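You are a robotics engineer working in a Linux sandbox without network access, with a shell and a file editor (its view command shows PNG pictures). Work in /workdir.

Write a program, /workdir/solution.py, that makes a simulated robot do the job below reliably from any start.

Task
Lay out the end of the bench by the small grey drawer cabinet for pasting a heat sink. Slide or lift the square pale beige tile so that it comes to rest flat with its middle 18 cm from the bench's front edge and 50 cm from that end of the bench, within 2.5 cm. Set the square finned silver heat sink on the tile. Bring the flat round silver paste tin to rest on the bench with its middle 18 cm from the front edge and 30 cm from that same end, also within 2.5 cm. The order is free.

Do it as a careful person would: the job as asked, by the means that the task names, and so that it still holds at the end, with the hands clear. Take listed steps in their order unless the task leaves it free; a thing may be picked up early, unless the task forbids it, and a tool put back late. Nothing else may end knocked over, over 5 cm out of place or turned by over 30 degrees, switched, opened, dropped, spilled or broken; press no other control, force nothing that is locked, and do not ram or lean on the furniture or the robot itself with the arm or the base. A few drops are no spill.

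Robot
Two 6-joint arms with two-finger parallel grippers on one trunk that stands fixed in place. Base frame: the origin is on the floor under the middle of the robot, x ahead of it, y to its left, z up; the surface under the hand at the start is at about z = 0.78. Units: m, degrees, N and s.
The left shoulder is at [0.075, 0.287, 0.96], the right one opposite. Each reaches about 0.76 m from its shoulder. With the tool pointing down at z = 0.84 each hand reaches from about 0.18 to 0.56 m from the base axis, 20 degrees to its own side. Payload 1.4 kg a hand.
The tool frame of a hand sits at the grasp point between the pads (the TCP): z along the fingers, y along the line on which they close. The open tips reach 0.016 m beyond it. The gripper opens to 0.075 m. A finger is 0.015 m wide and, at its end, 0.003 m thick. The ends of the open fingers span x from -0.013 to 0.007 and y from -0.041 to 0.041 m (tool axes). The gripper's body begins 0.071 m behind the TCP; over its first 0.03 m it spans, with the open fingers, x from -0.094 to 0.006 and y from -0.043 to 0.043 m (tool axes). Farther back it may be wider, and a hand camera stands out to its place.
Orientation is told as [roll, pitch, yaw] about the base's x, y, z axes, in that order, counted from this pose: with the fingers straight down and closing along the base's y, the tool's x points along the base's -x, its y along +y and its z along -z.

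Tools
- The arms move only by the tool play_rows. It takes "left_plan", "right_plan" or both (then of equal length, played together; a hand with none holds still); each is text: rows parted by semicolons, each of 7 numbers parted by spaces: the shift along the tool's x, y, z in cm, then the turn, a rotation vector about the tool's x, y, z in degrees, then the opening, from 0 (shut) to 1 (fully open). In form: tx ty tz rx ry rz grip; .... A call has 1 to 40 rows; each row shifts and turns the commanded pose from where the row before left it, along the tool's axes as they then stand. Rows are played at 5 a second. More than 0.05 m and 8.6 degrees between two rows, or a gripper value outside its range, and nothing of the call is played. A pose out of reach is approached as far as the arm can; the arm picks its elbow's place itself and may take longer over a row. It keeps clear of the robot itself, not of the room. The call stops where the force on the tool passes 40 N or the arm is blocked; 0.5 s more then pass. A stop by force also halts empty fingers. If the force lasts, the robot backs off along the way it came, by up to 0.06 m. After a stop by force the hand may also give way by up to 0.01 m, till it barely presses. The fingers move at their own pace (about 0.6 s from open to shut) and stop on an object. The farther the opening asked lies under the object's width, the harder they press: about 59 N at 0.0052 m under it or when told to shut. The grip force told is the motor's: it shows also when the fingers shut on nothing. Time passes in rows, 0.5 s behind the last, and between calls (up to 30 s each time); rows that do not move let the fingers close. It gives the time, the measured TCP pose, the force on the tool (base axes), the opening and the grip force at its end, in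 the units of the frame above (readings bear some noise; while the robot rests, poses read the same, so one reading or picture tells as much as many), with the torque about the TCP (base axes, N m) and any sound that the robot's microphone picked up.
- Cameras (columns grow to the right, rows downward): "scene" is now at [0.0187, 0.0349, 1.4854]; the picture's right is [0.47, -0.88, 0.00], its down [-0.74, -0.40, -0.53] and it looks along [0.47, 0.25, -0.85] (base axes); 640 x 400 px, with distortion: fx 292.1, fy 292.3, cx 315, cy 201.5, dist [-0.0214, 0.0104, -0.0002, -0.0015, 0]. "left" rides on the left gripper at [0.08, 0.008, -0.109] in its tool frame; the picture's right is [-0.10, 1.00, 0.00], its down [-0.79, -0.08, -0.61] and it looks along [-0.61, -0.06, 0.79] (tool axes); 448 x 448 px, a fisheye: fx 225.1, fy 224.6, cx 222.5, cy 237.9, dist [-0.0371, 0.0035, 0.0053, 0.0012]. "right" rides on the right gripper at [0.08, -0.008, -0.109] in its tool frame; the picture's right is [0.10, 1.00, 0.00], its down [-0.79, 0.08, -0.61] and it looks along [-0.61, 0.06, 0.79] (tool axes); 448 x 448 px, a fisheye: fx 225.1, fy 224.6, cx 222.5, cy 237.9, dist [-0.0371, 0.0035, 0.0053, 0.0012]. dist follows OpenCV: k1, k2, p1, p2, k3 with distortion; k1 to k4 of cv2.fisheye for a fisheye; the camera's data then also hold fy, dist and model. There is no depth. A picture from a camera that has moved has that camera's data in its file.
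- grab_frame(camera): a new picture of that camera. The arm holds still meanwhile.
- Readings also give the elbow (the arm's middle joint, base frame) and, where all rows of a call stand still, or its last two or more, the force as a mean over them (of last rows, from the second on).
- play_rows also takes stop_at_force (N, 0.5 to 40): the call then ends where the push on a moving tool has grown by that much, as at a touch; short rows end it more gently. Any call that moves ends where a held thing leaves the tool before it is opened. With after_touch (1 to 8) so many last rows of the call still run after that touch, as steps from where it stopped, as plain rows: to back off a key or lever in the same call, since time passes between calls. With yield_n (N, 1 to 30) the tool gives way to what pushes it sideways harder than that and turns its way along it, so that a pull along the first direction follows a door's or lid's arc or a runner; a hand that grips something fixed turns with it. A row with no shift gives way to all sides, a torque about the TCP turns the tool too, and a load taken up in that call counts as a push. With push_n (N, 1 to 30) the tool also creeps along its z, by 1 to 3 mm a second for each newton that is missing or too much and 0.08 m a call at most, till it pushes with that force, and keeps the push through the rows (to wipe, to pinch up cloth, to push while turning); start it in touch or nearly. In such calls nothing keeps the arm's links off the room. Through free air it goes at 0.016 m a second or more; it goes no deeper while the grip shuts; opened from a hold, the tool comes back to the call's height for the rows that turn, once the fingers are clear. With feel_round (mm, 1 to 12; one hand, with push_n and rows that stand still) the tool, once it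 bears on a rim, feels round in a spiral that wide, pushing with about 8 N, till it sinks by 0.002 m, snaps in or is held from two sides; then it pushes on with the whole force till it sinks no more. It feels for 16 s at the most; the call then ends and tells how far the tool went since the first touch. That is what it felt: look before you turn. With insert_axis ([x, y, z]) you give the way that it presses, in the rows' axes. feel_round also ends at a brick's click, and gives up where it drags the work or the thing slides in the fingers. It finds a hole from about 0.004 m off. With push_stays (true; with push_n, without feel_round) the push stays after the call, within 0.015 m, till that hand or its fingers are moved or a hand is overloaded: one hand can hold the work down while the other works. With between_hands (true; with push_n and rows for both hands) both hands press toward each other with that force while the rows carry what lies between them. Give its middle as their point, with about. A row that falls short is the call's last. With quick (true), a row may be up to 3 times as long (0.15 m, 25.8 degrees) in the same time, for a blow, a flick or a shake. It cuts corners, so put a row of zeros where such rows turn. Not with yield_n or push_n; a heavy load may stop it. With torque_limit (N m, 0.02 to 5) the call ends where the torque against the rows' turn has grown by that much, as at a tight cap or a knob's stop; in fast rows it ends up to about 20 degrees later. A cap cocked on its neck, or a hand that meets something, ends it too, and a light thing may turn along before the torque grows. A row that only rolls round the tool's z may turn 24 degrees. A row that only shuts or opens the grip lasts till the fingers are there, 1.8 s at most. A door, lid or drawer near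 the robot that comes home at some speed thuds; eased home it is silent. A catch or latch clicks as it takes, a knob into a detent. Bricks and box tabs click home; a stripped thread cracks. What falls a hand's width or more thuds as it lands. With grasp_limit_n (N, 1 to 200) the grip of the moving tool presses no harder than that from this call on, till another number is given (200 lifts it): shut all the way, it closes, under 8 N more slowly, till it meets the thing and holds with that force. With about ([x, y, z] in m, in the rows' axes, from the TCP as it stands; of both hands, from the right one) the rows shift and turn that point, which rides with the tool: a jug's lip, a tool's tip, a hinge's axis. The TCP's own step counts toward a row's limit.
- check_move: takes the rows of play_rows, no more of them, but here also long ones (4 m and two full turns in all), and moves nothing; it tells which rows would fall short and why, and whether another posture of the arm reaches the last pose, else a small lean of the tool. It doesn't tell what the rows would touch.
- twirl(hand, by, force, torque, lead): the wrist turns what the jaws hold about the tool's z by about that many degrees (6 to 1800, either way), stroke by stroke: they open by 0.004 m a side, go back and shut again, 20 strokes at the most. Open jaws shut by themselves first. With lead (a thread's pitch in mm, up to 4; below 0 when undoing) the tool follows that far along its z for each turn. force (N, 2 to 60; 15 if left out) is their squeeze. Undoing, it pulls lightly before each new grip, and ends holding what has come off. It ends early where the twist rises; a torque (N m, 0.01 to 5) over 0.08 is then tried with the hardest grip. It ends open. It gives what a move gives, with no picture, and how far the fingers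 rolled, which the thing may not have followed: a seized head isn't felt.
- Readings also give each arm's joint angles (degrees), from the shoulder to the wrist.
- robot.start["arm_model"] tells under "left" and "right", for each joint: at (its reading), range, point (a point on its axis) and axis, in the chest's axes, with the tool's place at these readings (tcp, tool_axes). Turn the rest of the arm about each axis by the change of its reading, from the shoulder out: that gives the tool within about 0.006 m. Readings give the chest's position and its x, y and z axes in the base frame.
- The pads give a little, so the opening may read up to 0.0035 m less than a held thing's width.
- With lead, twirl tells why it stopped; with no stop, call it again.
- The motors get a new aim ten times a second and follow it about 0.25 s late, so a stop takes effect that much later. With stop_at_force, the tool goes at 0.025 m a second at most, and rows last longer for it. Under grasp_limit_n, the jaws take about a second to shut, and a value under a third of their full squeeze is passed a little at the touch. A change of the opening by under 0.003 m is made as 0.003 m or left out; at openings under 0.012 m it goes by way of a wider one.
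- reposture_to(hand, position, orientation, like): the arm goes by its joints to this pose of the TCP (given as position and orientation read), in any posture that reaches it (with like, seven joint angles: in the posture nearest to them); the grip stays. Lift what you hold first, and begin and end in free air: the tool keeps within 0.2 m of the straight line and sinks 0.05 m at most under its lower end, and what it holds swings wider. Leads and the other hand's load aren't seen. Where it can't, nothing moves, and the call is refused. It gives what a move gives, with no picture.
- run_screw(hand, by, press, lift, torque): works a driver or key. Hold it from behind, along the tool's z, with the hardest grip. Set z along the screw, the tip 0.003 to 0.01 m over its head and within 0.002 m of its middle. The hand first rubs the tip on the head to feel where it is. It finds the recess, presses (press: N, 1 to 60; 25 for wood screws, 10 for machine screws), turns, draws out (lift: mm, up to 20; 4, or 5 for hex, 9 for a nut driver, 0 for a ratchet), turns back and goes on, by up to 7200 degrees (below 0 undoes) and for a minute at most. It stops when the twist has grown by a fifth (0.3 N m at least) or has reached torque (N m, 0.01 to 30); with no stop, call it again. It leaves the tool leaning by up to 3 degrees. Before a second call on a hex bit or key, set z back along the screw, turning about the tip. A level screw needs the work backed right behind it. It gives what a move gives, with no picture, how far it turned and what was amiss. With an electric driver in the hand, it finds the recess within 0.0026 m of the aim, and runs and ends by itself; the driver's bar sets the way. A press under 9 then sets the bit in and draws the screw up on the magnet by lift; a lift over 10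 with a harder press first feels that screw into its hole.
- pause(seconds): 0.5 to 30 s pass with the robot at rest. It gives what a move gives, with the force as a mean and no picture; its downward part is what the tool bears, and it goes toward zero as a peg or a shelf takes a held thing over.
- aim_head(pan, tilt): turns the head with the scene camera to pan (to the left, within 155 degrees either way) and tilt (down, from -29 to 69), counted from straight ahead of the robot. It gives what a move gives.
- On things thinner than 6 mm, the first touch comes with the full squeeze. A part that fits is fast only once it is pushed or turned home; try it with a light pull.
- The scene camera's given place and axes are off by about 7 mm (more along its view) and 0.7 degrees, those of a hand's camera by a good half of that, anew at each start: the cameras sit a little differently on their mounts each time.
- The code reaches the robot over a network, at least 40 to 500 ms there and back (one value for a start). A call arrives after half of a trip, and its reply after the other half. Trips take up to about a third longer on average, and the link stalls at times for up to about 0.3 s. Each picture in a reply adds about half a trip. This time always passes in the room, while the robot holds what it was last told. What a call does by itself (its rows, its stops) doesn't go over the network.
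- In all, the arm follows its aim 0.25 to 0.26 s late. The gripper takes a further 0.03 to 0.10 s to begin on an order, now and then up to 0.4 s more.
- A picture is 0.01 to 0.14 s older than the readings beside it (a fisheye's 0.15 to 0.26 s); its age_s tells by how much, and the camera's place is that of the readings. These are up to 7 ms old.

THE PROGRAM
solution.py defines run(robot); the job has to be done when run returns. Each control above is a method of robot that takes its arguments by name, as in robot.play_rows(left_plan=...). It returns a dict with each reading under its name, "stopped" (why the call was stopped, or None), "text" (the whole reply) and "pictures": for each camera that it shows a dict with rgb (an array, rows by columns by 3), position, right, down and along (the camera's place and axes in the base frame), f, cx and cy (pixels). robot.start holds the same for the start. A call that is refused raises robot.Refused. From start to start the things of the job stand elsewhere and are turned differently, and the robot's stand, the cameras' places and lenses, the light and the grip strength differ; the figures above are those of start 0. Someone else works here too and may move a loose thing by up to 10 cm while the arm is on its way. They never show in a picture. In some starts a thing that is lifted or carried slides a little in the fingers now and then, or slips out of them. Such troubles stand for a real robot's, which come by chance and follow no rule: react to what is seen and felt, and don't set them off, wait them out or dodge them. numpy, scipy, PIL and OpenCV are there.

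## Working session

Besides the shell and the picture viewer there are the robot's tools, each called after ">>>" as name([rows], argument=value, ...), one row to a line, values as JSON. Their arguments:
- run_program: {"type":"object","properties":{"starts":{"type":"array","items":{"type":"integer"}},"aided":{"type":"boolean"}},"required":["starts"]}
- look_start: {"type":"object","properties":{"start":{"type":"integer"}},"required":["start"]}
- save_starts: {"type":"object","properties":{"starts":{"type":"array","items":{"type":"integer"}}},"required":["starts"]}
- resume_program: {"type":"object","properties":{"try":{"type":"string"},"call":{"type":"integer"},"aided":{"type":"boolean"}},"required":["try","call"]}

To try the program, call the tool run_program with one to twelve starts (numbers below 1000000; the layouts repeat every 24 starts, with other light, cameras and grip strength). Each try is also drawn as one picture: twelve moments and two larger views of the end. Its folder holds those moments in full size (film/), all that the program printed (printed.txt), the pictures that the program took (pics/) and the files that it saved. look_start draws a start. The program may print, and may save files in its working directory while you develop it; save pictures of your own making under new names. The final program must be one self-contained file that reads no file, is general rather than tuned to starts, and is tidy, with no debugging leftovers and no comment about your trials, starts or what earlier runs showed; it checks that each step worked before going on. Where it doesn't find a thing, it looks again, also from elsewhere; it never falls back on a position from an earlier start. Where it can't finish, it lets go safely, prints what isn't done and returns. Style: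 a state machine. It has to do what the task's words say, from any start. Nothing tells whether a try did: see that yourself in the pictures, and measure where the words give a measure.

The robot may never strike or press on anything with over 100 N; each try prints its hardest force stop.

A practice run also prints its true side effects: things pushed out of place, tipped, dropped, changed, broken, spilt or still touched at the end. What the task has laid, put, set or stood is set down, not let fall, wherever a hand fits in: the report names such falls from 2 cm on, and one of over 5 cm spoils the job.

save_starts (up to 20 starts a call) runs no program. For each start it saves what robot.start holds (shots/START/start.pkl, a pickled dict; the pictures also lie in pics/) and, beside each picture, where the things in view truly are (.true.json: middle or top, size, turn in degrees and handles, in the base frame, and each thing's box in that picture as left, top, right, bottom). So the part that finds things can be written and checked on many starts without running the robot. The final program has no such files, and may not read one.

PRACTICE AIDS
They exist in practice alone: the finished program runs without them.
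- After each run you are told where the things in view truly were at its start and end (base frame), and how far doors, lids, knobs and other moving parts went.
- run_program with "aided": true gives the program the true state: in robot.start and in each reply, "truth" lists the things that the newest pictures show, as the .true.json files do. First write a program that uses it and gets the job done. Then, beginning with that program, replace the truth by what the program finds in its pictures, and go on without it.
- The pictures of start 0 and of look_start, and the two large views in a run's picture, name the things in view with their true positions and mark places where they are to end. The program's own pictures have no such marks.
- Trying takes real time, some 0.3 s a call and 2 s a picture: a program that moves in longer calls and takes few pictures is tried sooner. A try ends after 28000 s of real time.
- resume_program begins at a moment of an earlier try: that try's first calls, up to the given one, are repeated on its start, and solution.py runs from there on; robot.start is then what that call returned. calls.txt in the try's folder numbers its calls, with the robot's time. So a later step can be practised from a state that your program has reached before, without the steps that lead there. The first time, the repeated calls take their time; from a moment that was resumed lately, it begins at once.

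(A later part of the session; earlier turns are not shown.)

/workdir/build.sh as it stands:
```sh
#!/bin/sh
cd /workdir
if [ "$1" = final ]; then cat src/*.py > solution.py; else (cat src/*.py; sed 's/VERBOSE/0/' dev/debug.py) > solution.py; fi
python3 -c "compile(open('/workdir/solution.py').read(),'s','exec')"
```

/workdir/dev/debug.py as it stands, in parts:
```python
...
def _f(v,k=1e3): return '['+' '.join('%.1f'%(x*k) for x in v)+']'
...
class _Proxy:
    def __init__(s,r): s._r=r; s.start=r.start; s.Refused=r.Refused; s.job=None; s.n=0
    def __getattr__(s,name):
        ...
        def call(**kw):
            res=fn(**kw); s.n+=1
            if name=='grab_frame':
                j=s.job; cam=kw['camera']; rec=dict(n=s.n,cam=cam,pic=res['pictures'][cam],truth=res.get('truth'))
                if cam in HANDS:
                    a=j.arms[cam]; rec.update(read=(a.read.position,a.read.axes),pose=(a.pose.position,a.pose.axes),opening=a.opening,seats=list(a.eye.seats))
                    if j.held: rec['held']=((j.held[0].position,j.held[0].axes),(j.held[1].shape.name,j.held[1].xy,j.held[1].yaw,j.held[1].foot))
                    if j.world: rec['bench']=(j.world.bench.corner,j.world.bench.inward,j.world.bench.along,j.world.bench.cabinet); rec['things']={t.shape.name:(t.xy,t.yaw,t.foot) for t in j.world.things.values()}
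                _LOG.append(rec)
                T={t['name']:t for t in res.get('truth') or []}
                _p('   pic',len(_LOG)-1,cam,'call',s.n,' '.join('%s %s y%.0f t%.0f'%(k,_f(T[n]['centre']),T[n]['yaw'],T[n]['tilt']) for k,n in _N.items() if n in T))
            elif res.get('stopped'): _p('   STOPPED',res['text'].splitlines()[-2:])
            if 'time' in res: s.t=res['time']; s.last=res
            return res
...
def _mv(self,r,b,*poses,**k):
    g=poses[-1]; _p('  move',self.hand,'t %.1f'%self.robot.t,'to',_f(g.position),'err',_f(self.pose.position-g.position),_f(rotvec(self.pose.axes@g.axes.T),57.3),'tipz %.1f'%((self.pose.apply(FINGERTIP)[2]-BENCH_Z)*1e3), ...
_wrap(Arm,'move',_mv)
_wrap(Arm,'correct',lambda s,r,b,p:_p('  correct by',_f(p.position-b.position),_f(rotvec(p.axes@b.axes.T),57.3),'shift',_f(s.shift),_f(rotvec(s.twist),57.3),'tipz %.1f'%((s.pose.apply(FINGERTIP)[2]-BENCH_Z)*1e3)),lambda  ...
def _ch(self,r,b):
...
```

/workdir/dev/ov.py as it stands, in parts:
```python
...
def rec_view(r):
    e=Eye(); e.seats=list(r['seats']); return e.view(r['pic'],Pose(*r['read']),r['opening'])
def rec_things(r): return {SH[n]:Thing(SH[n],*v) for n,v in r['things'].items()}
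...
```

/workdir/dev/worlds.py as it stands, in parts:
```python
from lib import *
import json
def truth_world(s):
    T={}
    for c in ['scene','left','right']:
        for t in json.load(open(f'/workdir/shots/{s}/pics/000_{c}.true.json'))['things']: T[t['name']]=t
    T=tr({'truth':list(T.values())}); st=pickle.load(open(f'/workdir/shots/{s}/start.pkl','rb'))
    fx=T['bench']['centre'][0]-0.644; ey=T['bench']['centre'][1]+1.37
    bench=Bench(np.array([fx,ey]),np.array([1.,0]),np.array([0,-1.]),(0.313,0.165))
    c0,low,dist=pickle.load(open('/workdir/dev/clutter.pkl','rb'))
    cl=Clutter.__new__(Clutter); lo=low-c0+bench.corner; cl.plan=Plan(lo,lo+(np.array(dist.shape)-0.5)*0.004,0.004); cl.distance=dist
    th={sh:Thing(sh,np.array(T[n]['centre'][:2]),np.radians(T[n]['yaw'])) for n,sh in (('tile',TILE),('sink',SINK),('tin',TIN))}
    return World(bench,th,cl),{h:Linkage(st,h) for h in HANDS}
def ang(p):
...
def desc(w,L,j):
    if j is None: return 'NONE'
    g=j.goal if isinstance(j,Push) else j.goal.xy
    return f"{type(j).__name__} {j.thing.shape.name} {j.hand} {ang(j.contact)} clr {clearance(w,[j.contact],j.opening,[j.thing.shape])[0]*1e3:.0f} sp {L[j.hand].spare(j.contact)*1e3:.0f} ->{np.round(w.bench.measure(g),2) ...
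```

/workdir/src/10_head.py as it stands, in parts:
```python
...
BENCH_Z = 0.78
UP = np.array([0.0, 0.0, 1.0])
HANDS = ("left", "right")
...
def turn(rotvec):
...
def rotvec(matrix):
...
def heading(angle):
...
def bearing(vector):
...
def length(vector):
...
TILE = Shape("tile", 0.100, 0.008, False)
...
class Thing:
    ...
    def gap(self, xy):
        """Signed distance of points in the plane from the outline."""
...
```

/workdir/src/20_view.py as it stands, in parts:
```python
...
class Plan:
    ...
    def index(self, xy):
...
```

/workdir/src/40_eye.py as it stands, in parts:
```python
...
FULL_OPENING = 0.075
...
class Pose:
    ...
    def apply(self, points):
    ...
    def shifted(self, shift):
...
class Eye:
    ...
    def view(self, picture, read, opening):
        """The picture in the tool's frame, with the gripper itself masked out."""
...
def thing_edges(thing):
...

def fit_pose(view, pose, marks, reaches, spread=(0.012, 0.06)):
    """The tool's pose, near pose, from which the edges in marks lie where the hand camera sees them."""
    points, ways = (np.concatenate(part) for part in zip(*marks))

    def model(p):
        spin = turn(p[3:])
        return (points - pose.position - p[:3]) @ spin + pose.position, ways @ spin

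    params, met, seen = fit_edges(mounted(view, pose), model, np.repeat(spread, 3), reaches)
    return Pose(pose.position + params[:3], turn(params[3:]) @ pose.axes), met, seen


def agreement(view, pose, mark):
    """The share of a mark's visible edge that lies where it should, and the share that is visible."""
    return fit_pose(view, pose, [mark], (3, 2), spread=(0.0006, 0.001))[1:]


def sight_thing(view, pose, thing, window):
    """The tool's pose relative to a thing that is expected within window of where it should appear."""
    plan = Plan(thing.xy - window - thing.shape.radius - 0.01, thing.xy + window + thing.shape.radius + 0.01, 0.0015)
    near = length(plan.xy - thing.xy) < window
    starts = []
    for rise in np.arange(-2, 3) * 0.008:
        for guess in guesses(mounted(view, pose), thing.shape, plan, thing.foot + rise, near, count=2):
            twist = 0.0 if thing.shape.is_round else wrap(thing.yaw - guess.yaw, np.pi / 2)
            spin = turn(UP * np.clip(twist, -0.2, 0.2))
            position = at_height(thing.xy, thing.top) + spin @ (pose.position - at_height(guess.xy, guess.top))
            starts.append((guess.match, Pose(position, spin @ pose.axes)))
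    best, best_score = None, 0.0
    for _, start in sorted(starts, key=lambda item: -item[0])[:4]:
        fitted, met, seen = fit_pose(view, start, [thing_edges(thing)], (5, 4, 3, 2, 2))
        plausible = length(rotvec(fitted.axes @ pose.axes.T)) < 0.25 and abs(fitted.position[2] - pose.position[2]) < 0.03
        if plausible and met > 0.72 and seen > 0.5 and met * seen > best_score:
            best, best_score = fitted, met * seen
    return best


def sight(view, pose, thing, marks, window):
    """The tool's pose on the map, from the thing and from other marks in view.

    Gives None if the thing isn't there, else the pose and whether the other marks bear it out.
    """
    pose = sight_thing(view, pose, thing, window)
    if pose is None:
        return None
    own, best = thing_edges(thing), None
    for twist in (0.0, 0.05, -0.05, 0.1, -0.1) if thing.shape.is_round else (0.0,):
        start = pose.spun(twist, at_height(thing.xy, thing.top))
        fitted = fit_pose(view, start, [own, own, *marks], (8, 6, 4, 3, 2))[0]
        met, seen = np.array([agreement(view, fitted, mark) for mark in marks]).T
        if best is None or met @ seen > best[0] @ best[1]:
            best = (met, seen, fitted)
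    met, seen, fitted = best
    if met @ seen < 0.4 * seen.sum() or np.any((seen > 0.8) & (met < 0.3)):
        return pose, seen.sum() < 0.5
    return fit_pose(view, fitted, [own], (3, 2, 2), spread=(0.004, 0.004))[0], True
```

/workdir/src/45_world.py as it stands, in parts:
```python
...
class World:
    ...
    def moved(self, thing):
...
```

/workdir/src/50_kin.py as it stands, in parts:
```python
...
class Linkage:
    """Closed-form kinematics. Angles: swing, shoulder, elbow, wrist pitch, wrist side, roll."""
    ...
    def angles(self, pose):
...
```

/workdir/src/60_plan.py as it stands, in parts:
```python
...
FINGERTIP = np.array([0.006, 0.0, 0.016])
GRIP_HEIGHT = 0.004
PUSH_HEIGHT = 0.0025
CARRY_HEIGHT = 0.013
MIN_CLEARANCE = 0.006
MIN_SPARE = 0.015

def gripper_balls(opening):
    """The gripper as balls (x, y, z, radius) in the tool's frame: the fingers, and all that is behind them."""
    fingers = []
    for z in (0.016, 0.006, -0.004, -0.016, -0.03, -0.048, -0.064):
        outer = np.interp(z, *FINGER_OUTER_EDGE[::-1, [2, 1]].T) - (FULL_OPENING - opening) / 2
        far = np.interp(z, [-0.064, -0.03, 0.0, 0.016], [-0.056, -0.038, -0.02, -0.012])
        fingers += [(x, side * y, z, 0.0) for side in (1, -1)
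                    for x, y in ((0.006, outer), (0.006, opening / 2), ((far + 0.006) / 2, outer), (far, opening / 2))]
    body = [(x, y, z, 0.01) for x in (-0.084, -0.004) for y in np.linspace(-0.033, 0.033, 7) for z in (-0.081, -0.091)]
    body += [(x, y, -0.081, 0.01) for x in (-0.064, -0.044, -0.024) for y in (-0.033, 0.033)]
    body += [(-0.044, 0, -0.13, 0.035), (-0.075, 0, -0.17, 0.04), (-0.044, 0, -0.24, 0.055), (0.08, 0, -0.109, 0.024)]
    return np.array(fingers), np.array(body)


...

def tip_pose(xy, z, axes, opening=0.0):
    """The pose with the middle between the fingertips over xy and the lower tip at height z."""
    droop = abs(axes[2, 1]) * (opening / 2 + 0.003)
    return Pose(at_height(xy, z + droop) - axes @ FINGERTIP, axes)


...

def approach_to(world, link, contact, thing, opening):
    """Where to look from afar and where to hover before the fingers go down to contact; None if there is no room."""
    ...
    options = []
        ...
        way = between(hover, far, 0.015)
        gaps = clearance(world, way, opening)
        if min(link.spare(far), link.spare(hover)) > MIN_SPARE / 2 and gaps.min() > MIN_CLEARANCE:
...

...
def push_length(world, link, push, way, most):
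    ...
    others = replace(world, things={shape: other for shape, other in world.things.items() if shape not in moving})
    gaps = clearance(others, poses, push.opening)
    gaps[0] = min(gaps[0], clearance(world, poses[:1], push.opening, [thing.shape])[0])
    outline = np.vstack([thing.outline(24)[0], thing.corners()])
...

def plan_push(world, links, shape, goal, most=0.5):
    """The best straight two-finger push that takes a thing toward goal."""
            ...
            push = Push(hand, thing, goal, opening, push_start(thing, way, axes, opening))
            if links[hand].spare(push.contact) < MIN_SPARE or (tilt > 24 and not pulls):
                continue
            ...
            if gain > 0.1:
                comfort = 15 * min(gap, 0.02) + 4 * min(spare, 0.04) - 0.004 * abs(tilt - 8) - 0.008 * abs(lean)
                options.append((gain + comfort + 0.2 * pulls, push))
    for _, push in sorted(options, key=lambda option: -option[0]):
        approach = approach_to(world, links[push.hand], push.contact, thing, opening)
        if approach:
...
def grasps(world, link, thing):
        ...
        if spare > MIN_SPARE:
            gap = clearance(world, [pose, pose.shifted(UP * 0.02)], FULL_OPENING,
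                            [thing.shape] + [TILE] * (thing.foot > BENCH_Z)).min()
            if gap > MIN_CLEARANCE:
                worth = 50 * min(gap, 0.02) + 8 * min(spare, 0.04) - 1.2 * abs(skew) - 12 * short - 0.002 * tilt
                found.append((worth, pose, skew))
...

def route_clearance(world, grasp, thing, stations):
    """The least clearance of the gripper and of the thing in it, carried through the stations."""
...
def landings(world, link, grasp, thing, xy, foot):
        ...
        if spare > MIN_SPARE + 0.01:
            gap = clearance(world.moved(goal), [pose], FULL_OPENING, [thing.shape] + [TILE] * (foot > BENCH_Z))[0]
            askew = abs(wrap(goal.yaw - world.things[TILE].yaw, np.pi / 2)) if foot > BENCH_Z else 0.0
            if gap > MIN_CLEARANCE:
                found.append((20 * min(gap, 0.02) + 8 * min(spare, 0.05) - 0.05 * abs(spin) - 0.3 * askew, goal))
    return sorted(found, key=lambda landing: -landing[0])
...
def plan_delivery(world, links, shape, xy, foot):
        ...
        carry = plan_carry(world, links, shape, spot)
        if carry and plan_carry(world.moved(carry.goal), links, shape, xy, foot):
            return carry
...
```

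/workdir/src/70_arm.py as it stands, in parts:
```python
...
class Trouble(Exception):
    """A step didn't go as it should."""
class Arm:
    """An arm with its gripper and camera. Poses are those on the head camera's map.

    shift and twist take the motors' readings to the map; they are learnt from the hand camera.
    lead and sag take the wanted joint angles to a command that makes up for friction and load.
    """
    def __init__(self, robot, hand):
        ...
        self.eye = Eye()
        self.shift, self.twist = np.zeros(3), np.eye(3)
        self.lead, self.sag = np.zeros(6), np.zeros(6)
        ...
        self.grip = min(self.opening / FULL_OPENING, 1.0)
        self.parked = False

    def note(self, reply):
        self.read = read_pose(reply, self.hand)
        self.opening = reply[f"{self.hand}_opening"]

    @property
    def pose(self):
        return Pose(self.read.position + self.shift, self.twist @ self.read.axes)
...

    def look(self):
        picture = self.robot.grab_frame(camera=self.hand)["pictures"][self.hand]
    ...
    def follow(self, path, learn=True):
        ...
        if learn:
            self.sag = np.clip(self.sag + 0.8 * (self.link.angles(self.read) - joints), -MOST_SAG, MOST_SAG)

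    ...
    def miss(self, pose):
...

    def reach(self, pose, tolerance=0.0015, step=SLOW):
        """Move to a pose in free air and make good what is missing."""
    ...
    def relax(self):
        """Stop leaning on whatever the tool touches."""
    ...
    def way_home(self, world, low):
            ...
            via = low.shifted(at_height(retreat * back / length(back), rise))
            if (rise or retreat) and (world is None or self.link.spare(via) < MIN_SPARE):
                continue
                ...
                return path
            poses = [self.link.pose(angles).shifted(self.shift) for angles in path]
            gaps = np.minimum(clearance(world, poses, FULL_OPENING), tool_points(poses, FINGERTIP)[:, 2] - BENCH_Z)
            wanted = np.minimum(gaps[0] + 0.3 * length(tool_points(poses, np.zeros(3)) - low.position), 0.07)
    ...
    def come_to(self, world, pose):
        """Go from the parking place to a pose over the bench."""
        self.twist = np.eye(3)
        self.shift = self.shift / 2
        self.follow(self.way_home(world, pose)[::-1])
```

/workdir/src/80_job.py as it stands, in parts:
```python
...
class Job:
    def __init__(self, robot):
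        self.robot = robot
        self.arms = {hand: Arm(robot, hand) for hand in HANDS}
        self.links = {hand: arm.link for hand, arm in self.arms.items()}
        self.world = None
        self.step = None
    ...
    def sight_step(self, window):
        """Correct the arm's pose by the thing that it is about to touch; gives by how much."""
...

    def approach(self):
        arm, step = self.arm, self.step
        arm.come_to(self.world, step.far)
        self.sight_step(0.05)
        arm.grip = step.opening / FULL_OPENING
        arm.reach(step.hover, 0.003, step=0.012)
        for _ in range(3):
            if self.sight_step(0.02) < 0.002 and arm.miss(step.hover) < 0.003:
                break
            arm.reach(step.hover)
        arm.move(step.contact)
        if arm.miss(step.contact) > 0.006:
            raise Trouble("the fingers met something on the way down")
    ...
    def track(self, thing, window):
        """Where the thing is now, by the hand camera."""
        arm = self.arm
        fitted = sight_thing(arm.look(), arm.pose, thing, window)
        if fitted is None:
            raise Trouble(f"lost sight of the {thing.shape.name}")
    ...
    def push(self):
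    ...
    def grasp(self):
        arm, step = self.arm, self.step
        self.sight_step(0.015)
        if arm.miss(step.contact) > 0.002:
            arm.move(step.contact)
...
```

View /workdir/v/a.png

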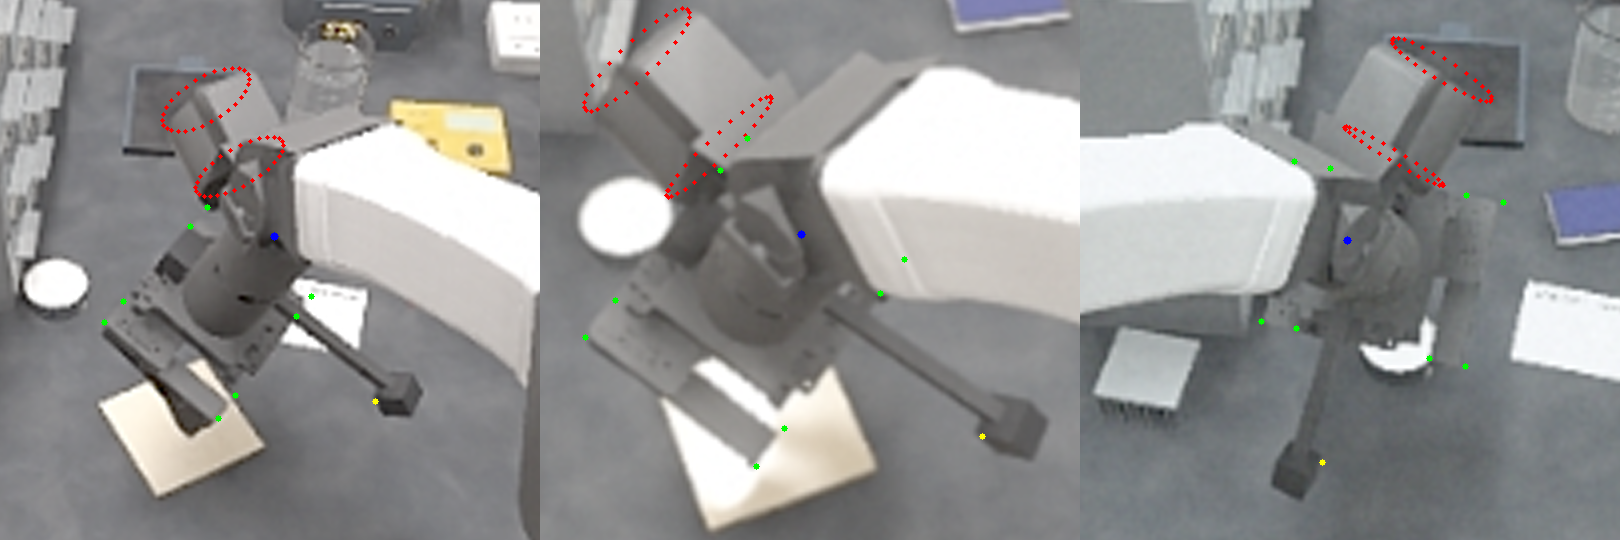

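```bash
cd /workdir; python3 - <<'EOF'
import re
p='src/60_plan.py'; s=open(p).read()
s=s.replace('''GRIP_HEIGHT = 0.004
PUSH_HEIGHT = 0.0025''','''GRIP_HEIGHT = 0.005
PUSH_HEIGHT = 0.0035''').replace('MIN_SPARE = 0.015','MIN_SPARE = 0.02')
a=s.index('    body = [(x, y, z, 0.01)'); b=s.index('def tip_pose')
s=s[:a]+'''    carriage = np.linspace(-1, 1, 9) * (opening / 2 + 0.02)
    body = [(x, y, -0.076, 0.01) for x in (-0.084, -0.004) for y in carriage]
    body += [(x, y, -0.076, 0.01) for x in (-0.064, -0.044, -0.024) for y in carriage[[0, -1]]]
    body += [(x, y, -0.091, 0.01) for x in (-0.084, -0.004) for y in (-0.033, -0.011, 0.011, 0.033)]
    body += [(-0.044, 0, -0.125, 0.035), (-0.044, 0, -0.166, 0.04), (0.088, 0, -0.119, 0.02), (0.045, 0, -0.115, 0.01)]
    return np.array(fingers), np.array(body)


def wrist_balls(link, poses):
    """The wrist's two motors as balls (x, y, z, radius) at each pose; one stands out away from the shoulder."""
    centre = tool_points(poses, link.wrist)
    side = np.cross(UP, centre - link.base)
    out = np.cross([pose.axes[:, 2] for pose in poses], side)
    side, out = side / length(side)[:, None], out / length(out)[:, None]
    balls = np.array([(0.055, 0, 0, 0.034), (0, 0, -0.074, 0.055),
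                      *[(0.089, *0.019 * heading(angle), 0.014) for angle in np.arange(6) * np.pi / 3]])
    return centre[:, None] + balls[:, :3] @ np.stack([out, side, np.cross(out, side)], axis=1), balls[:, 3]


def tool_points(poses, points):
    return np.array([pose.apply(points) for pose in poses])


def clearance(world, arm, poses, opening, handled=()):
    """The hand's least distance from anything at each pose; the fingers may touch the handled things."""
    fingers, body = gripper_balls(opening)
    gaps = world.gap(tool_points(poses, fingers[:, :3]), handled).min(axis=1)
    for points, radii in ((tool_points(poses, body[:, :3]), body[:, 3]), wrist_balls(arm.link, poses)):
        gaps = np.minimum(gaps, (np.minimum(world.gap(points), points[..., 2] - BENCH_Z) - radii).min(axis=1))
    return gaps


'''+s[b:]
s=s.replace('links[hand]','arms[hand]').replace('links[push.hand]','arms[push.hand]').replace('world, links,','world, arms,').replace('), links, shape','), arms, shape')
s=s.replace('link.spare(','arm.spare(').replace('(world, link, ','(world, arm, ')
s=s.replace('clearance(world, way, opening)','clearance(world, arm, way, opening)').replace('clearance(others, poses,','clearance(others, arm, poses,').replace('clearance(world, poses[:1]','clearance(world, arm, poses[:1]')
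s=s.replace('clearance(world, [pose, pose.shifted','clearance(world, arm, [pose, pose.shifted').replace('clearance(world.moved(goal), [pose], FULL_OPENING, [thing.shape] + [TILE] * (foot > BENCH_Z))[0]','clearance(world.moved(goal), arm, [pose], FULL_OPENING,\n                            [thing.shape] + [TILE] * (foot > BENCH_Z))[0]')
s=s.replace('route_clearance(world, grasp,','route_clearance(world, arm, grasp,')
s=s.replace('4 * min(spare, 0.04) - 0.004 * abs(tilt - 8)','6 * min(spare, 0.06) - 0.004 * abs(tilt - 8)')
s=s.replace('worth = 50 * min(gap, 0.02) + 8 * min(spare, 0.04)','worth = 50 * min(gap, 0.022) + 8 * min(spare, 0.06)')
s=s.replace('20 * min(gap, 0.02) + 8 * min(spare, 0.05)','20 * min(gap, 0.02) + 8 * min(spare, 0.06)')
open(p,'w').write(s)

p='src/40_eye.py'; s=open(p).read()
s=s.replace('''def fit_pose(view, pose, marks, reaches, spread=(0.012, 0.06)):
    """The tool's pose, near pose, from which the edges in marks lie where the hand camera sees them."""
''','''def fit_pose(view, pose, marks, reaches, shift=0.012, tilt=0.06, yaw=0.06):
    """The tool's pose from which the edges in marks lie where the hand camera sees them.

    shift, tilt and yaw tell how far from pose it is likely to be.
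    """
''')
s=s.replace('model, np.repeat(spread, 3), reaches)','model, [shift] * 3 + [tilt, tilt, yaw], reaches)')
s=s.replace('(3, 2), spread=(0.0006, 0.001))[1:]','(3, 2), 0.0006, 0.001, 0.001)[1:]').replace('(3, 2, 2), spread=(0.004, 0.004))[0]','(3, 2, 2), 0.004, 0.004, 0.004)[0]')
s=s.replace('def sight_thing(view, pose, thing, window):','def sight_thing(view, pose, thing, window, tilt=0.003):')
s=s.replace('[thing_edges(thing)], (5, 4, 3, 2, 2))','[thing_edges(thing)], (5, 4, 3, 2, 2), tilt=tilt,\n                                     yaw=0.003 if thing.shape.is_round else 0.06)')
s=s.replace('    pose = sight_thing(view, pose, thing, window)\n','    pose = sight_thing(view, pose, thing, window, tilt=0.06)\n')
open(p,'w').write(s)

p='src/70_arm.py'; s=open(p).read()
s=s.replace('''    shift and twist take the motors' readings to the map; they are learnt from the hand camera.
''','''    shift and twist take the motors' readings to the map; they are learnt from the hand camera, and twist
    swings round with the arm.
''')
s=s.replace("self.shift, self.twist = np.zeros(3), np.eye(3)","self.shift, self.twist = np.zeros(3), np.zeros(3)")
s=s.replace('''        self.parked = False

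''','''        self.parked = False
        self.eye.view(robot.start["pictures"][hand], self.read, self.opening)

''',1)
a=s.index('    @property\n    def pose'); b=s.index('    def look')
s=s[:a]+'''    def swing(self, pose):
        return turn(UP * bearing(pose.apply(self.link.wrist) - self.link.base))

    def on_map(self, read):
        return Pose(read.position + self.shift, turn(self.swing(read) @ self.twist) @ read.axes)

    def as_read(self, pose):
        read = Pose(pose.position - self.shift, pose.axes)
        for _ in range(2):
            read = Pose(read.position, turn(-self.swing(read) @ self.twist) @ pose.axes)
        return read

    @property
    def pose(self):
        return self.on_map(self.read)

    def correct(self, pose):
        """Take this as the pose in which the tool truly is."""
        self.shift = pose.position - self.read.position
        self.twist = self.swing(self.read).T @ rotvec(pose.axes @ self.read.axes.T)

    def joints_for(self, pose):
        return self.link.angles(self.as_read(pose))

    def spare(self, pose):
        return self.link.spare(self.as_read(pose))

'''+s[b:]
s=s.replace('self.link.spare(via)','self.spare(via)').replace('poses = [self.link.pose(angles).shifted(self.shift) for angles in path]','poses = [self.on_map(self.link.pose(angles)) for angles in path]')
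s=s.replace('gaps = np.minimum(clearance(world, poses, FULL_OPENING), tool_points(poses, FINGERTIP)[:, 2] - BENCH_Z)','gaps = clearance(world, self, poses, FULL_OPENING)\n            gaps = np.minimum(gaps, tool_points(poses, FINGERTIP)[:, 2] - BENCH_Z)')
s=s.replace('''        self.twist = np.eye(3)
        self.shift = self.shift / 2
''','')
s=s.replace('0.8 * (self.link.angles(self.read) - joints)','0.7 * (self.link.angles(self.read) - joints)').replace('tolerance=0.0015','tolerance=0.0025')
open(p,'w').write(s)

p='src/80_job.py'; s=open(p).read()
s=s.replace("        self.links = {hand: arm.link for hand, arm in self.arms.items()}\n","").replace('self.links','self.arms')
s=s.replace('''        self.sight_step(0.05)
''','''        self.sight_step(0.05)
        if min(arm.spare(step.hover), arm.spare(step.contact)) < 0.6 * MIN_SPARE:
            raise Trouble("this way is out of reach")
''')
s=s.replace('''            if self.sight_step(0.02) < 0.002 and arm.miss(step.hover) < 0.003:
                break
''','''            self.sight_again()
            if arm.miss(step.hover) < 0.004:
                break
''')
s=s.replace('''        self.sight_step(0.015)
        if arm.miss(step.contact) > 0.002:''','''        self.sight_again()
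        if arm.miss(step.contact) > 0.003:''')
s=s.replace('''    def approach(self):''','''    def sight_again(self):
        arm, thing = self.arm, self.step.thing
        pose = sight_thing(arm.look(), arm.pose, thing, 0.02)
        if pose is None or arm.miss(pose) > 0.01:
            raise Trouble(f"the {thing.shape.name} isn't where it was")
        arm.correct(pose)

    def approach(self):''')
s=s.replace('''        arm = self.arm
        if arm.grip == 0:''','''        arm = self.arm
        arm.relax()
        if arm.grip == 0:''')
s=s.replace("if arm.miss(step.contact) > 0.006:","if arm.miss(step.contact) > 0.007:")
open(p,'w').write(s)

p='dev/debug.py'; s=open(p).read()
s=s.replace("seats=list(a.eye.seats)","seat=(a.eye.seat,a.eye.certainty)").replace("_f(rotvec(s.twist),57.3)","_f(s.twist,57.3)").replace("s.job=None; s.n=0","s.job=None; s.n=0; s.t=0")
s=s.replace("'F',self.robot.last","'sp %.0f'%(self.link.spare(self.read)*1e3),'F',self.robot.last")
open(p,'w').write(s)
p='dev/ov.py'; s=open(p).read()
s=s.replace("e.seats=list(r['seats'])","e.seat,e.certainty=r['seat']")
open(p,'w').write(s)
p='dev/worlds.py'; s=open(p).read()
s=s.replace("{h:Linkage(st,h) for h in HANDS}","{h:Arm(types.SimpleNamespace(start=st),h) for h in HANDS}").replace("import json","import json,types").replace("clearance(w,[j.contact]","clearance(w,L[j.hand],[j.contact]")
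open(p,'w').write(s)
EOF
./build.sh; cd dev; time python3 t9.py | sed 's/Carry //g; s/lean -\?0 //g; s/heat //; s/paste //'
```

```text
0 Push tile right yaw 84 tilt 40 clr 34 sp 65 ->[0.18, 0.5] | sink left yaw 28 tilt 44 clr 25 sp 112 ->[0.18, 0.5] h13 | NONE 1s
1 Push tile right yaw 113 tilt 8 clr 54 sp 80 ->[0.18, 0.5] | sink right yaw 32 tilt 35 clr 42 sp 70 ->[0.18, 0.5] h13 | tin left yaw -90 tilt 20 clr 44 sp 65 ->[0.18, 0.3] h13 1s
2 Push tile right yaw 109 tilt 32 clr 50 sp 61 ->[0.18, 0.5] | sink left yaw -26 tilt 44 clr 25 sp 123 ->[0.18, 0.5] h13 | tin left yaw -30 tilt 30 clr 23 sp 67 ->[0.18, 0.3] h13 1s
3 Push tile right yaw 113 tilt 16 clr 57 sp 53 ->[0.18, 0.5] | sink left yaw -25 tilt 35 clr 42 sp 88 ->[0.18, 0.5] h13 | tin left yaw -100 tilt 10 clr 25 sp 74 ->[0.18, 0.3] h13 1s
4 Push tile right yaw 86 tilt 32 clr 51 sp 69 ->[0.18, 0.5] | sink left yaw 1 tilt 44 clr 25 sp 123 ->[0.18, 0.5] h13 | tin left yaw -80 tilt 20 clr 27 sp 62 ->[0.18, 0.3] h13 1s
5 Push tile right yaw 110 tilt 24 clr 56 sp 62 ->[0.18, 0.5] | sink left yaw 20 tilt 40 clr 26 sp 104 ->[0.18, 0.5] h13 | tin left yaw 10 tilt 20 clr 24 sp 119 ->[0.18, 0.3] h13 1s
6 Push tile right yaw 131 tilt -0 clr 56 sp 93 ->[0.18, 0.5] | sink left yaw -8 tilt 44 clr 25 sp 98 ->[0.18, 0.5] h13 | tin left yaw -40 tilt 30 clr 27 sp 66 ->[0.18, 0.3] h13 1s
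7 Push tile right yaw 93 tilt 32 clr 52 sp 63 ->[0.18, 0.5] | sink left yaw -25 tilt 44 clr 25 sp 92 ->[0.18, 0.5] h13 | tin left yaw -40 tilt 30 clr 23 sp 81 ->[0.18, 0.3] h13 1s
8 Push tile right yaw 122 tilt -0 clr 57 sp 50 ->[0.18, 0.5] | sink left yaw 6 tilt 35 clr 23 sp 103 ->[0.08, 0.32] h13 | tin left yaw -40 tilt 40 clr 33 sp 66 ->[0.18, 0.3] h13 1s
9 Push tile right yaw 120 tilt -0 clr 52 sp 66 ->[0.18, 0.5] | sink left yaw -35 tilt 44 clr 25 sp 115 ->[0.18, 0.5] h13 | tin left yaw 30 tilt 44 clr 21 sp 35 ->[0.18, 0.3] h13 1s
10 Push tile right yaw 106 tilt 32 clr 51 sp 40 ->[0.18, 0.5] | sink left yaw 6 tilt 44 clr 25 sp 113 ->[0.18, 0.5] h13 | tin left yaw -40 tilt 30 clr 50 sp 62 ->[0.18, 0.3] h13 1s
11 Push tile right yaw 103 tilt 16 clr 56 sp 55 ->[0.18, 0.5] | sink left yaw -20 tilt 44 clr 25 sp 81 ->[0.18, 0.5] h13 | tin left yaw -0 tilt 40 clr 27 sp 135 ->[0.18, 0.3] h13 1s
12 Push tile right yaw 120 tilt -0 clr 55 sp 76 ->[0.18, 0.5] | sink right yaw 8 tilt 40 clr 36 sp 64 ->[0.18, 0.5] h13 | tin left yaw -60 tilt 20 clr 50 sp 62 ->[0.18, 0.3] h13 1s
13 Push tile right yaw 109 tilt 24 clr 55 sp 44 ->[0.18, 0.5] | sink left yaw -14 tilt 44 clr 25 sp 98 ->[0.18, 0.5] h13 | tin left yaw -10 tilt 30 clr 24 sp 144 ->[0.18, 0.3] h13 1s
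14 Push tile right yaw 110 tilt 24 clr 56 sp 64 ->[0.18, 0.5] | sink left yaw 4 tilt 44 clr 25 sp 73 ->[0.18, 0.5] h13 | tin left yaw -80 tilt 30 clr 24 sp 62 ->[0.18, 0.3] h13 1s
15 Push tile right yaw 130 tilt -0 clr 57 sp 68 ->[0.18, 0.5] | sink left yaw 34 tilt 44 clr 25 sp 115 ->[0.18, 0.5] h13 | tin left yaw -100 tilt 20 clr 28 sp 69 ->[0.18, 0.3] h13 1s
16 Push tile right yaw 102 tilt 24 clr 55 sp 62 ->[0.18, 0.5] | sink left yaw -12 tilt 44 clr 25 sp 135 ->[0.18, 0.5] h13 | tin right yaw 50 tilt 44 clr 25 sp 36 ->[0.18, 0.3] h13 1s
17 Push tile right yaw 61 tilt 40 clr 34 sp 32 ->[0.13, 0.47] | sink left yaw 20 tilt 40 clr 28 sp 121 ->[0.08, 0.32] h13 | tin left yaw 10 tilt 44 clr 22 sp 62 ->[0.18, 0.3] h13 1s
18 Push tile right yaw 127 tilt -0 clr 52 sp 83 ->[0.18, 0.5] | sink left yaw 22 tilt 44 clr 22 sp 131 ->[0.18, 0.5] h13 | tin left yaw -10 tilt 35 clr 23 sp 137 ->[0.18, 0.3] h13 1s
19 Push tile right yaw 105 tilt 32 clr 49 sp 46 ->[0.18, 0.5] | sink left yaw 6 tilt 44 clr 25 sp 132 ->[0.18, 0.5] h13 | tin left yaw -30 tilt 20 clr 29 sp 58 ->[0.18, 0.3] h13 1s
20 Push tile right yaw 133 tilt -0 clr 51 sp 78 ->[0.18, 0.5] | sink left yaw -0 tilt 44 clr 25 sp 96 ->[0.18, 0.5] h13 | tin left yaw -10 tilt 30 clr 26 sp 142 ->[0.18, 0.3] h13 1s
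21 Push tile right yaw 91 tilt 40 clr 34 sp 56 ->[0.18, 0.5] | sink left yaw 5 tilt 44 clr 25 sp 79 ->[0.18, 0.5] h13 | tin left yaw 20 tilt 44 clr 25 sp 89 ->[0.18, 0.3] h13 1s
22 Push tile right yaw 115 tilt 24 clr 55 sp 43 ->[0.18, 0.5] | sink left yaw 26 tilt 44 clr 25 sp 119 ->[0.18, 0.5] h13 | tin left yaw -40 tilt 20 clr 25 sp 118 ->[0.18, 0.3] h13 1s
23 Push tile right yaw 102 tilt 32 clr 50 sp 61 ->[0.18, 0.5] | sink left yaw -0 tilt 44 clr 25 sp 86 ->[0.18, 0.5] h13 | tin left yaw 10 tilt 40 clr 23 sp 90 ->[0.18, 0.3] h13 1s
real	0m21.215s
user	0m20.964s
sys	0m0.444s
```

>>> run_program(starts=[27,28], aided=true)

```text
start 27: the program ran to its end; ended at 218 s after 136 calls; force stops 0; side effects: none; picture: runs/011_start27/film.png
truly, at the start (base frame, m): ceramic tile middle [0.333, 0.068, 0.784], turned 138.0 degrees; repair bench middle [0.884, -1.01, 0.39], turned -180.0 degrees; spare heat sink middle [0.439, 0.304, 0.791], turned -25.0 degrees; thermal paste tin middle [0.454, 0.177, 0.789], turned -54.0 degrees; top left small parts cabinet drawer middle [0.605, 0.27, 1.028], slid to 0.0 (shut 0.0, open 0.125); second left small parts cabinet drawer middle [0.605, 0.27, 0.955], slid to 0.0 (shut 0.0, open 0.125); job card middle [0.575, -0.06, 0.78], turned -99.0 degrees; third left small parts cabinet drawer middle [0.605, 0.27, 0.882], slid to 0.0 (shut 0.0, open 0.125); grey block battery middle [0.555, -0.238, 0.803], turned -172.0 degrees; bottom left small parts cabinet drawer middle [0.605, 0.27, 0.809], slid to 0.0 (shut 0.0, open 0.125); button board middle [0.63, -0.17, 0.786], turned -163.0 degrees; top second small parts cabinet drawer middle [0.702, 0.27, 1.028], slid to 0.0 (shut 0.0, open 0.125); second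 second small parts cabinet drawer middle [0.702, 0.27, 0.955], slid to 0.0 (shut 0.0, open 0.125); purple block battery middle [0.618, -0.288, 0.803], turned 142.0 degrees; green block battery middle [0.655, -0.245, 0.803], turned -155.0 degrees; ink pad middle [0.69, -0.07, 0.785], turned -167.0 degrees
truly, at the end (base frame, m): ceramic tile middle [0.421, -0.135, 0.784], turned 148.0 degrees; repair bench middle [0.884, -1.01, 0.39], turned -180.0 degrees; spare heat sink middle [0.439, 0.304, 0.791], turned -25.0 degrees; thermal paste tin middle [0.42, 0.063, 0.789], turned -54.0 degrees; top left small parts cabinet drawer middle [0.605, 0.27, 1.028], slid to 0.0 (shut 0.0, open 0.125); second left small parts cabinet drawer middle [0.605, 0.27, 0.955], slid to 0.0 (shut 0.0, open 0.125); third left small parts cabinet drawer middle [0.605, 0.27, 0.882], slid to 0.0 (shut 0.0, open 0.125); grey block battery middle [0.555, -0.238, 0.803], turned -172.0 degrees; spare capacitor middle [0.61, 0.231, 0.872], turned 171.0 degrees
truly, parts that move: top left small parts cabinet drawer slides from 0 (shut) to 125 (open) mm: 0 at the start, 0 to 0 on the way, 0 at the end; second left small parts cabinet drawer slides from 0 (shut) to 125 (open) mm: 0 at the start, 0 to 0 on the way, 0 at the end; third left small parts cabinet drawer slides from 0 (shut) to 125 (open) mm: 0 at the start, 0 to 0 on the way, 0 at the end; bottom left small parts cabinet drawer slides from 0 (shut) to 125 (open) mm: 0 at the start, 0 to 0 on the way, 0 at the end; top second small parts cabinet drawer slides from 0 (shut) to 125 (open) mm: 0 at the start, 0 to 0 on the way, 0 at the end; second second small parts cabinet drawer slides from 0 (shut) to 125 (open) mm: 0 at the start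, 0 to 0 on the way, 0 at the end; third second small parts cabinet drawer slides from 0 (shut) to 125 (open) mm: 0 at the start, 0 to 0 on the way, 0 at the end; bottom second small parts cabinet drawer slides from 0 (shut) to 125 (open) mm: 0 at the start, 0 to 0 on the way, 0 at the end
{'tile': 222, 'heat sink': 261, 'paste tin': 122}
{'tile': 11, 'heat sink': 449, 'paste tin': 122}
{'tile': 5, 'heat sink': 446, 'paste tin': 122}
approach: the paste tin seems to have been moved
{'tile': 5, 'heat sink': 446, 'paste tin': 122}
{'tile': 5, 'heat sink': 446, 'paste tin': 4}
grasp: the heat sink isn't where it was
{'tile': 5, 'heat sink': 446, 'paste tin': 4}
grasp: the heat sink isn't where it was
{'tile': 5, 'heat sink': 446, 'paste tin': 4}
grasp: the heat sink isn't where it was
{'tile': 5, 'heat sink': 446, 'paste tin': 4}

start 28: the program ran to its end; ended at 106 s after 68 calls; force stops 0; side effects: none; picture: runs/011_start28/film.png
truly, at the start (base frame, m): ceramic tile middle [0.477, -0.046, 0.784], turned 53.0 degrees; repair bench middle [0.934, -1.01, 0.39], turned 180.0 degrees; spare heat sink middle [0.556, 0.277, 0.791], turned 91.0 degrees; thermal paste tin middle [0.518, 0.13, 0.789], turned -142.0 degrees; second left small parts cabinet drawer middle [0.655, 0.27, 0.955], slid to 0.0 (shut 0.0, open 0.125); spare capacitor middle [0.66, 0.231, 0.872], turned 171.0 degrees; top left small parts cabinet drawer middle [0.655, 0.27, 1.028], slid to 0.0 (shut 0.0, open 0.125); third left small parts cabinet drawer middle [0.655, 0.27, 0.882], slid to 0.0 (shut 0.0, open 0.125); bottom left small parts cabinet drawer middle [0.655, 0.27, 0.809], slid to 0.0 (shut 0.0, open 0.125); second second small parts cabinet drawer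 middle [0.752, 0.27, 0.955], slid to 0.0 (shut 0.0, open 0.125); job card middle [0.625, -0.06, 0.78], turned -99.0 degrees; top second small parts cabinet drawer middle [0.752, 0.27, 1.028], slid to 0.0 (shut 0.0, open 0.125); third second small parts cabinet drawer middle [0.752, 0.27, 0.882], slid to 0.0 (shut 0.0, open 0.125); bottom second small parts cabinet drawer middle [0.752, 0.27, 0.809], slid to 0.0 (shut 0.0, open 0.125); grey block battery middle [0.605, -0.238, 0.803], turned -172.0 degrees
truly, at the end (base frame, m): ceramic tile middle [0.472, -0.135, 0.784], turned 50.0 degrees; repair bench middle [0.934, -1.01, 0.39], turned 180.0 degrees; spare heat sink middle [0.556, 0.277, 0.791], turned 91.0 degrees; thermal paste tin middle [0.468, 0.059, 0.789], turned -142.0 degrees
truly, parts that move: second left small parts cabinet drawer slides from 0 (shut) to 125 (open) mm: 0 at the start, 0 to 0 on the way, 0 at the end; top left small parts cabinet drawer slides from 0 (shut) to 125 (open) mm: 0 at the start, 0 to 0 on the way, 0 at the end; third left small parts cabinet drawer slides from 0 (shut) to 125 (open) mm: 0 at the start, 0 to 0 on the way, 0 at the end; bottom left small parts cabinet drawer slides from 0 (shut) to 125 (open) mm: 0 at the start, 0 to 0 on the way, 0 at the end; second second small parts cabinet drawer slides from 0 (shut) to 125 (open) mm: 0 at the start, 0 to 0 on the way, 0 at the end; top second small parts cabinet drawer slides from 0 (shut) to 125 (open) mm: 0 at the start, 0 to 0 on the way, 0 at the end; third second small parts cabinet drawer slides from 0 (shut) to 125 (open) mm: 0 at the start, 0 to 0 on the way, 0 at the end; bottom second small parts cabinet drawer slides from 0 (shut) to 125 (open) mm: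 0 at the start, 0 to 0 on the way, 0 at the end
{'tile': 95, 'heat sink': 334, 'paste tin': 88}
push: the tile doesn't follow the fingers
{'tile': 6, 'heat sink': 422, 'paste tin': 88}
grasp: the paste tin isn't where it was
{'tile': 6, 'heat sink': 422, 'paste tin': 88}
{'tile': 6, 'heat sink': 422, 'paste tin': 1}
```

```bash
cd /workdir; cat > dev/show.sh <<'EOF'
#!/bin/sh
# usage: show.sh run from to
sed -n "$2,$3p" /workdir/runs/$1/debug.txt | sed -E 's/ sag \[[^]]*\]//; s/ F \[.*//; s/  move (left|right) t/ mv/; s/\.0 /  /g; s/\.0\]/]/g; s/  +/ /g' | cut -c1-${4:-170}
EOF
chmod +x dev/show.sh; grep -n "^CHOOSE\|##" runs/011_start27/debug.txt | tr '\n' ' ' | cut -c1-1200; echo; dev/show.sh 011_start27 6 26 | grep -v pic; echo; dev/show.sh 011_start27 84 150 | grep -v world
```

```text
3:CHOOSE t 8.6 call 4 4:## {'tile': 222, 'heat sink': 261, 'paste tin': 122} 52:CHOOSE t 52.7 call 37 53:## {'tile': 11, 'heat sink': 449, 'paste tin': 122} 86:CHOOSE t 84.0 call 60 87:## {'tile': 5, 'heat sink': 446, 'paste tin': 122} 92:## approach: the paste tin seems to have been moved 96:CHOOSE t 97.8 call 66 97:## {'tile': 5, 'heat sink': 446, 'paste tin': 122} 131:CHOOSE t 139.0 call 95 132:## {'tile': 5, 'heat sink': 446, 'paste tin': 4} 149:## grasp: the heat sink isn't where it was 154:CHOOSE t 166.7 call 110 155:## {'tile': 5, 'heat sink': 446, 'paste tin': 4} 171:## grasp: the heat sink isn't where it was 176:CHOOSE t 192.7 call 124 177:## {'tile': 5, 'heat sink': 446, 'paste tin': 4} 190:## grasp: the heat sink isn't where it was 195:CHOOSE t 217.6 call 136 196:## {'tile': 5, 'heat sink': 446, 'paste tin': 4} 

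 plan Push tile right yaw 113 tilt 16 lean 0 -> [414.3 -146.9] [180 500]
APPROACH t 8.6 call 4
 correct by [-19 1.6 4.8] [4.8 -2.6 -1.7] shift [-19 1.6 4.8] [0.8 -5.5 -1.7] tipz 61.8
 mv 17.8 to [304.5 108.1 820.5] err [-1.5 0.4 1.3] [0.1 0.1 -0.2] tipz 24.8 op 75 sp 31
 correct by [-1.2 -0.5 -2.7] [-0 -0.1 -0.2] shift [-20.3 1.1 2.1] [0.7 -5.5 -1.8] tipz 22.1
 mv 19.7 to [304.5 108.1 800.5] err [0.7 0.2 -0.6] [-0 0 -0] tipz 2.9 op 75 sp 32
PUSH t 19.7 call 9
 correct by [0 0 -0] [-0.1 -0.1 0] shift [-20.3 1.1 2.1] [0.6 -5.5 -1.8] tipz 2.9
 mv 21.9 to [314.9 85.4 800.5] err [-2.3 6.9 -1.6] [1.3 0.3 0.2] tipz 1.8 op 75 sp 44
 correct by [0 0 0.4] [-0 -0.1 -0] shift [-20.3 1.1 2.5] [0.5 -5.5 -1.8] tipz 2.2
 mv 24 to [322.4 69.3 800.5] err [0.8 3.9 -0.3] [0.8 0.1 -0.1] tipz 3.2 op 75 sp 51
 correct by [0 0 0.1] [-0 -0 -0] shift [-20.3 1.1 2.6] [0.5 -5.5 -1.8] tipz 3.3
 mv 26.2 to [332.7 50 800.5] err [0.8 -0.1 -0.1] [0.2 0 0.3] tipz 3.4 op 75 sp 60
 correct by [0 0 0.1] [-0 -0 -0] shift [-20.3 1.1 2.7] [0.5 -5.5 -1.8] tipz 3.5
 mv 28.3 to [342.8 26.7 800.5] err [0.2 -0.2 0.8] [0.3 -0.1 -0.1] tipz 4.3 op 75 sp 65

SURVEY t 78.1 call 57
 pic 23 scene call 60 tile [421 -135 784] y148 t0 sink [439 304 791] y-25 t0 tin [454 177 789] y-54 t0
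CHOOSE t 84 call 60
## {'tile': 5, 'heat sink': 446, 'paste tin': 122}
 plan Carry paste tin left yaw -100 tilt 10 lean 0 -> [412.1 53.1] [180 300]
APPROACH t 84 call 60
 pic 24 left call 62 tile [421 -135 784] y148 t0 sink [439 304 791] y-25 t0 tin [454 177 789] y-54 t0
## approach: the paste tin seems to have been moved
WITHDRAW t 90.5 call 62
SURVEY t 91.8 call 63
 pic 25 scene call 66 tile [421 -135 784] y148 t0 sink [439 304 791] y-25 t0 tin [454 177 789] y-54 t0
CHOOSE t 97.8 call 66
## {'tile': 5, 'heat sink': 446, 'paste tin': 122}
 plan Carry paste tin left yaw -100 tilt 10 lean 0 -> [412 53.1] [180 300]
APPROACH t 97.8 call 66
 pic 26 left call 68 tile [421 -135 784] y148 t0 sink [439 304 791] y-25 t0 tin [454 177 789] y-54 t0
 correct by [-4.9 -17.3 -11.5] [2.5 0.7 -0] shift [-4.9 -17.3 -11.5] [2.3 1.3 -0] tipz 53.3
 mv 106.6 to [449.1 170.9 826.8] err [2.8 -1.5 -2] [0 -0.5 -0.2] tipz 28 op 75 sp 70
 mv 107.7 to [449.1 170.9 826.8] err [-3 1.6 -4.5] [0.4 0.7 0.2] tipz 25.5 op 75 sp 70
 mv 108.8 to [449.1 170.9 826.8] err [-1.3 0.8 -0.9] [-0 0.4 -0.2] tipz 29.1 op 75 sp 70
 pic 27 left call 72 tile [421 -135 784] y148 t0 sink [439 304 791] y-25 t0 tin [454 177 789] y-54 t0
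 correct by [-2.1 5.9 1.1] [-0 -0 0] shift [-7 -11.5 -10.5] [2.3 1.3 -0] tipz 30.1
 mv 110.4 to [449.1 170.9 826.8] err [-0.1 0.9 2.8] [-0.1 -0.4 0.1] tipz 32.8 op 75 sp 71
 mv 111.5 to [449.1 170.9 826.8] err [-0.4 0.1 1.4] [0 -0.1 0] tipz 31.4 op 75 sp 72
 pic 28 left call 75 tile [421 -135 784] y148 t0 sink [439 304 791] y-25 t0 tin [454 177 789] y-54 t0
 correct by [0.6 1.2 0.5] [-0 -0 -0] shift [-6.4 -10.3 -9.9] [2.3 1.3 -0] tipz 32.0
 mv 113.5 to [449.1 170.9 801.8] err [1.1 -1.1 -0.4] [0 -0.1 -0.1] tipz 4.6 op 75 sp 72
GRASP t 113.5 call 76
 pic 29 left call 77 tile [421 -135 784] y148 t0 sink [439 304 791] y-25 t0 tin [454 177 789] y-54 t0
 correct by [0.3 1.1 1.9] [-0 -0 0] shift [-6.1 -9.2 -8] [2.3 1.3 -0] tipz 6.5
CARRY t 117.5 call 79
 mv 118.8 to [449.1 171 815.1] err [-3.8 1 -7.6] [0.4 1.2 0.1] tipz 10.7 op 52.6 sp 72
 mv 119.9 to [449.1 171 815.1] err [3.2 0.3 1.5] [-0.2 -0.5 0.1] tipz 19.8 op 52.6 sp 72
 pic 30 left call 82 tile [421 -135 784] y148 t0 sink [439 304 791] y-25 t0 tin [458 176 802] y-54 t0
 mv 122.2 to [430.7 113 815.1] err [-0.6 -0.5 1.5] [-0.3 -0.3 -0.2] tipz 19.8 op 52.6 sp 79
 pic 31 left call 84 tile [421 -135 784] y148 t0 sink [439 304 791] y-25 t0 tin [437 120 803] y-54 t0
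 mv 124.6 to [412.4 55 815.1] err [-3.9 0.3 1.1] [-0.1 0.4 0.1] tipz 19.4 op 52.6 sp 77
 mv 125.7 to [412.4 55 815.1] err [1.3 -0.5 -0.6] [-0 -0 0.2] tipz 17.7 op 52.6 sp 77
 pic 32 left call 87 tile [421 -135 784] y148 t0 sink [439 304 791] y-25 t0 tin [421 62 800] y-54 t0
SET_DOWN t 125.7 call 87
 mv 127.8 to [412.4 55 797.1] err [0.1 -0.3 5.9] [-0 -0 -0.2] tipz 6.2 op 52.6 sp 82
WITHDRAW t 130.4 call 90
 mv 133.5 to [412.3 55.4 846.8] err [-1.2 0.4 -3.1] [0.1 0.3 -0.1] tipz 46.9 op 74.6 sp 66
SURVEY t 133.5 call 92
 pic 33 scene call 95 tile [421 -135 784] y148 t0 sink [439 304 791] y-25 t0 tin [420 63 789] y-54 t0
CHOOSE t 139 call 95
## {'tile': 5, 'heat sink': 446, 'paste tin': 4}
 plan Carry heat sink left yaw 66 tilt 40 lean 0 -> [418.7 -149.2] [184.4 502.4]
APPROACH t 139 call 95
 pic 34 left call 97 tile [421 -135 784] y148 t0 sink [439 304 791] y-25 t0 tin [420 63 789] y-54 t0
 correct by [1 4.2 10.5] [0.8 1.7 0.9] shift [-5.1 -5.1 2.5] [2.5 3.2 0.9] tipz 78.2
 mv 150.2 to [426.1 287.2 831.1] err [-3.4 1.2 -1.4] [0.2 0.3 -0.1] tipz 33.6 op 74.6 sp 91
 mv 151.2 to [426.1 287.2 831.1] err [-1.1 0.1 1.1] [0.1 0.1 0.2] tipz 36.1 op 74.6 sp 90
 pic 35 left call 100 tile [421 -135 784] y148 t0 sink [439 304 791] y-25 t0 tin [420 63 789] y-54 t0
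 correct by [-2.8 -1.4 -1] [-0 -0 0] shift [-7.9 -6.5 1.5] [2.5 3.1 0.9] tipz 35.1
 mv 152.7 to [426.1 287.2 831.1] err [2.7 -1 0.6] [-0.2 -0.5 -0.3] tipz 35.6 op 74.6 sp 92
 mv 153.8 to [426.1 287.2 831.1] err [-2.1 0.6 -1.1] [0 0.4 -0] tipz 33.9 op 74.6 sp 91
 pic 36 left call 103 tile [421 -135 784] y148 t0 sink [439 304 791] y-25 t0 tin [420 63 789] y-54 t0
 correct by [-0.1 -0.4 0] [-0 -0 0.2] shift [-7.9 -6.8 1.5] [2.5 3.1 1.1] tipz 33.9
 mv 156.1 to [426.1 287.2 801.1] err [0.3 1.7 1.1] [-0 0.1 0.2] tipz 6.1 op 74.6 sp 92
GRASP t 156.1 call 104
 pic 37 left call 105 tile [421 -135 784] y148 t0 sink [439 304 791] y-25 t0 tin [420 63 789] y-54 t0
## grasp: the heat sink isn't where it was
WITHDRAW t 156.1 call 105
```

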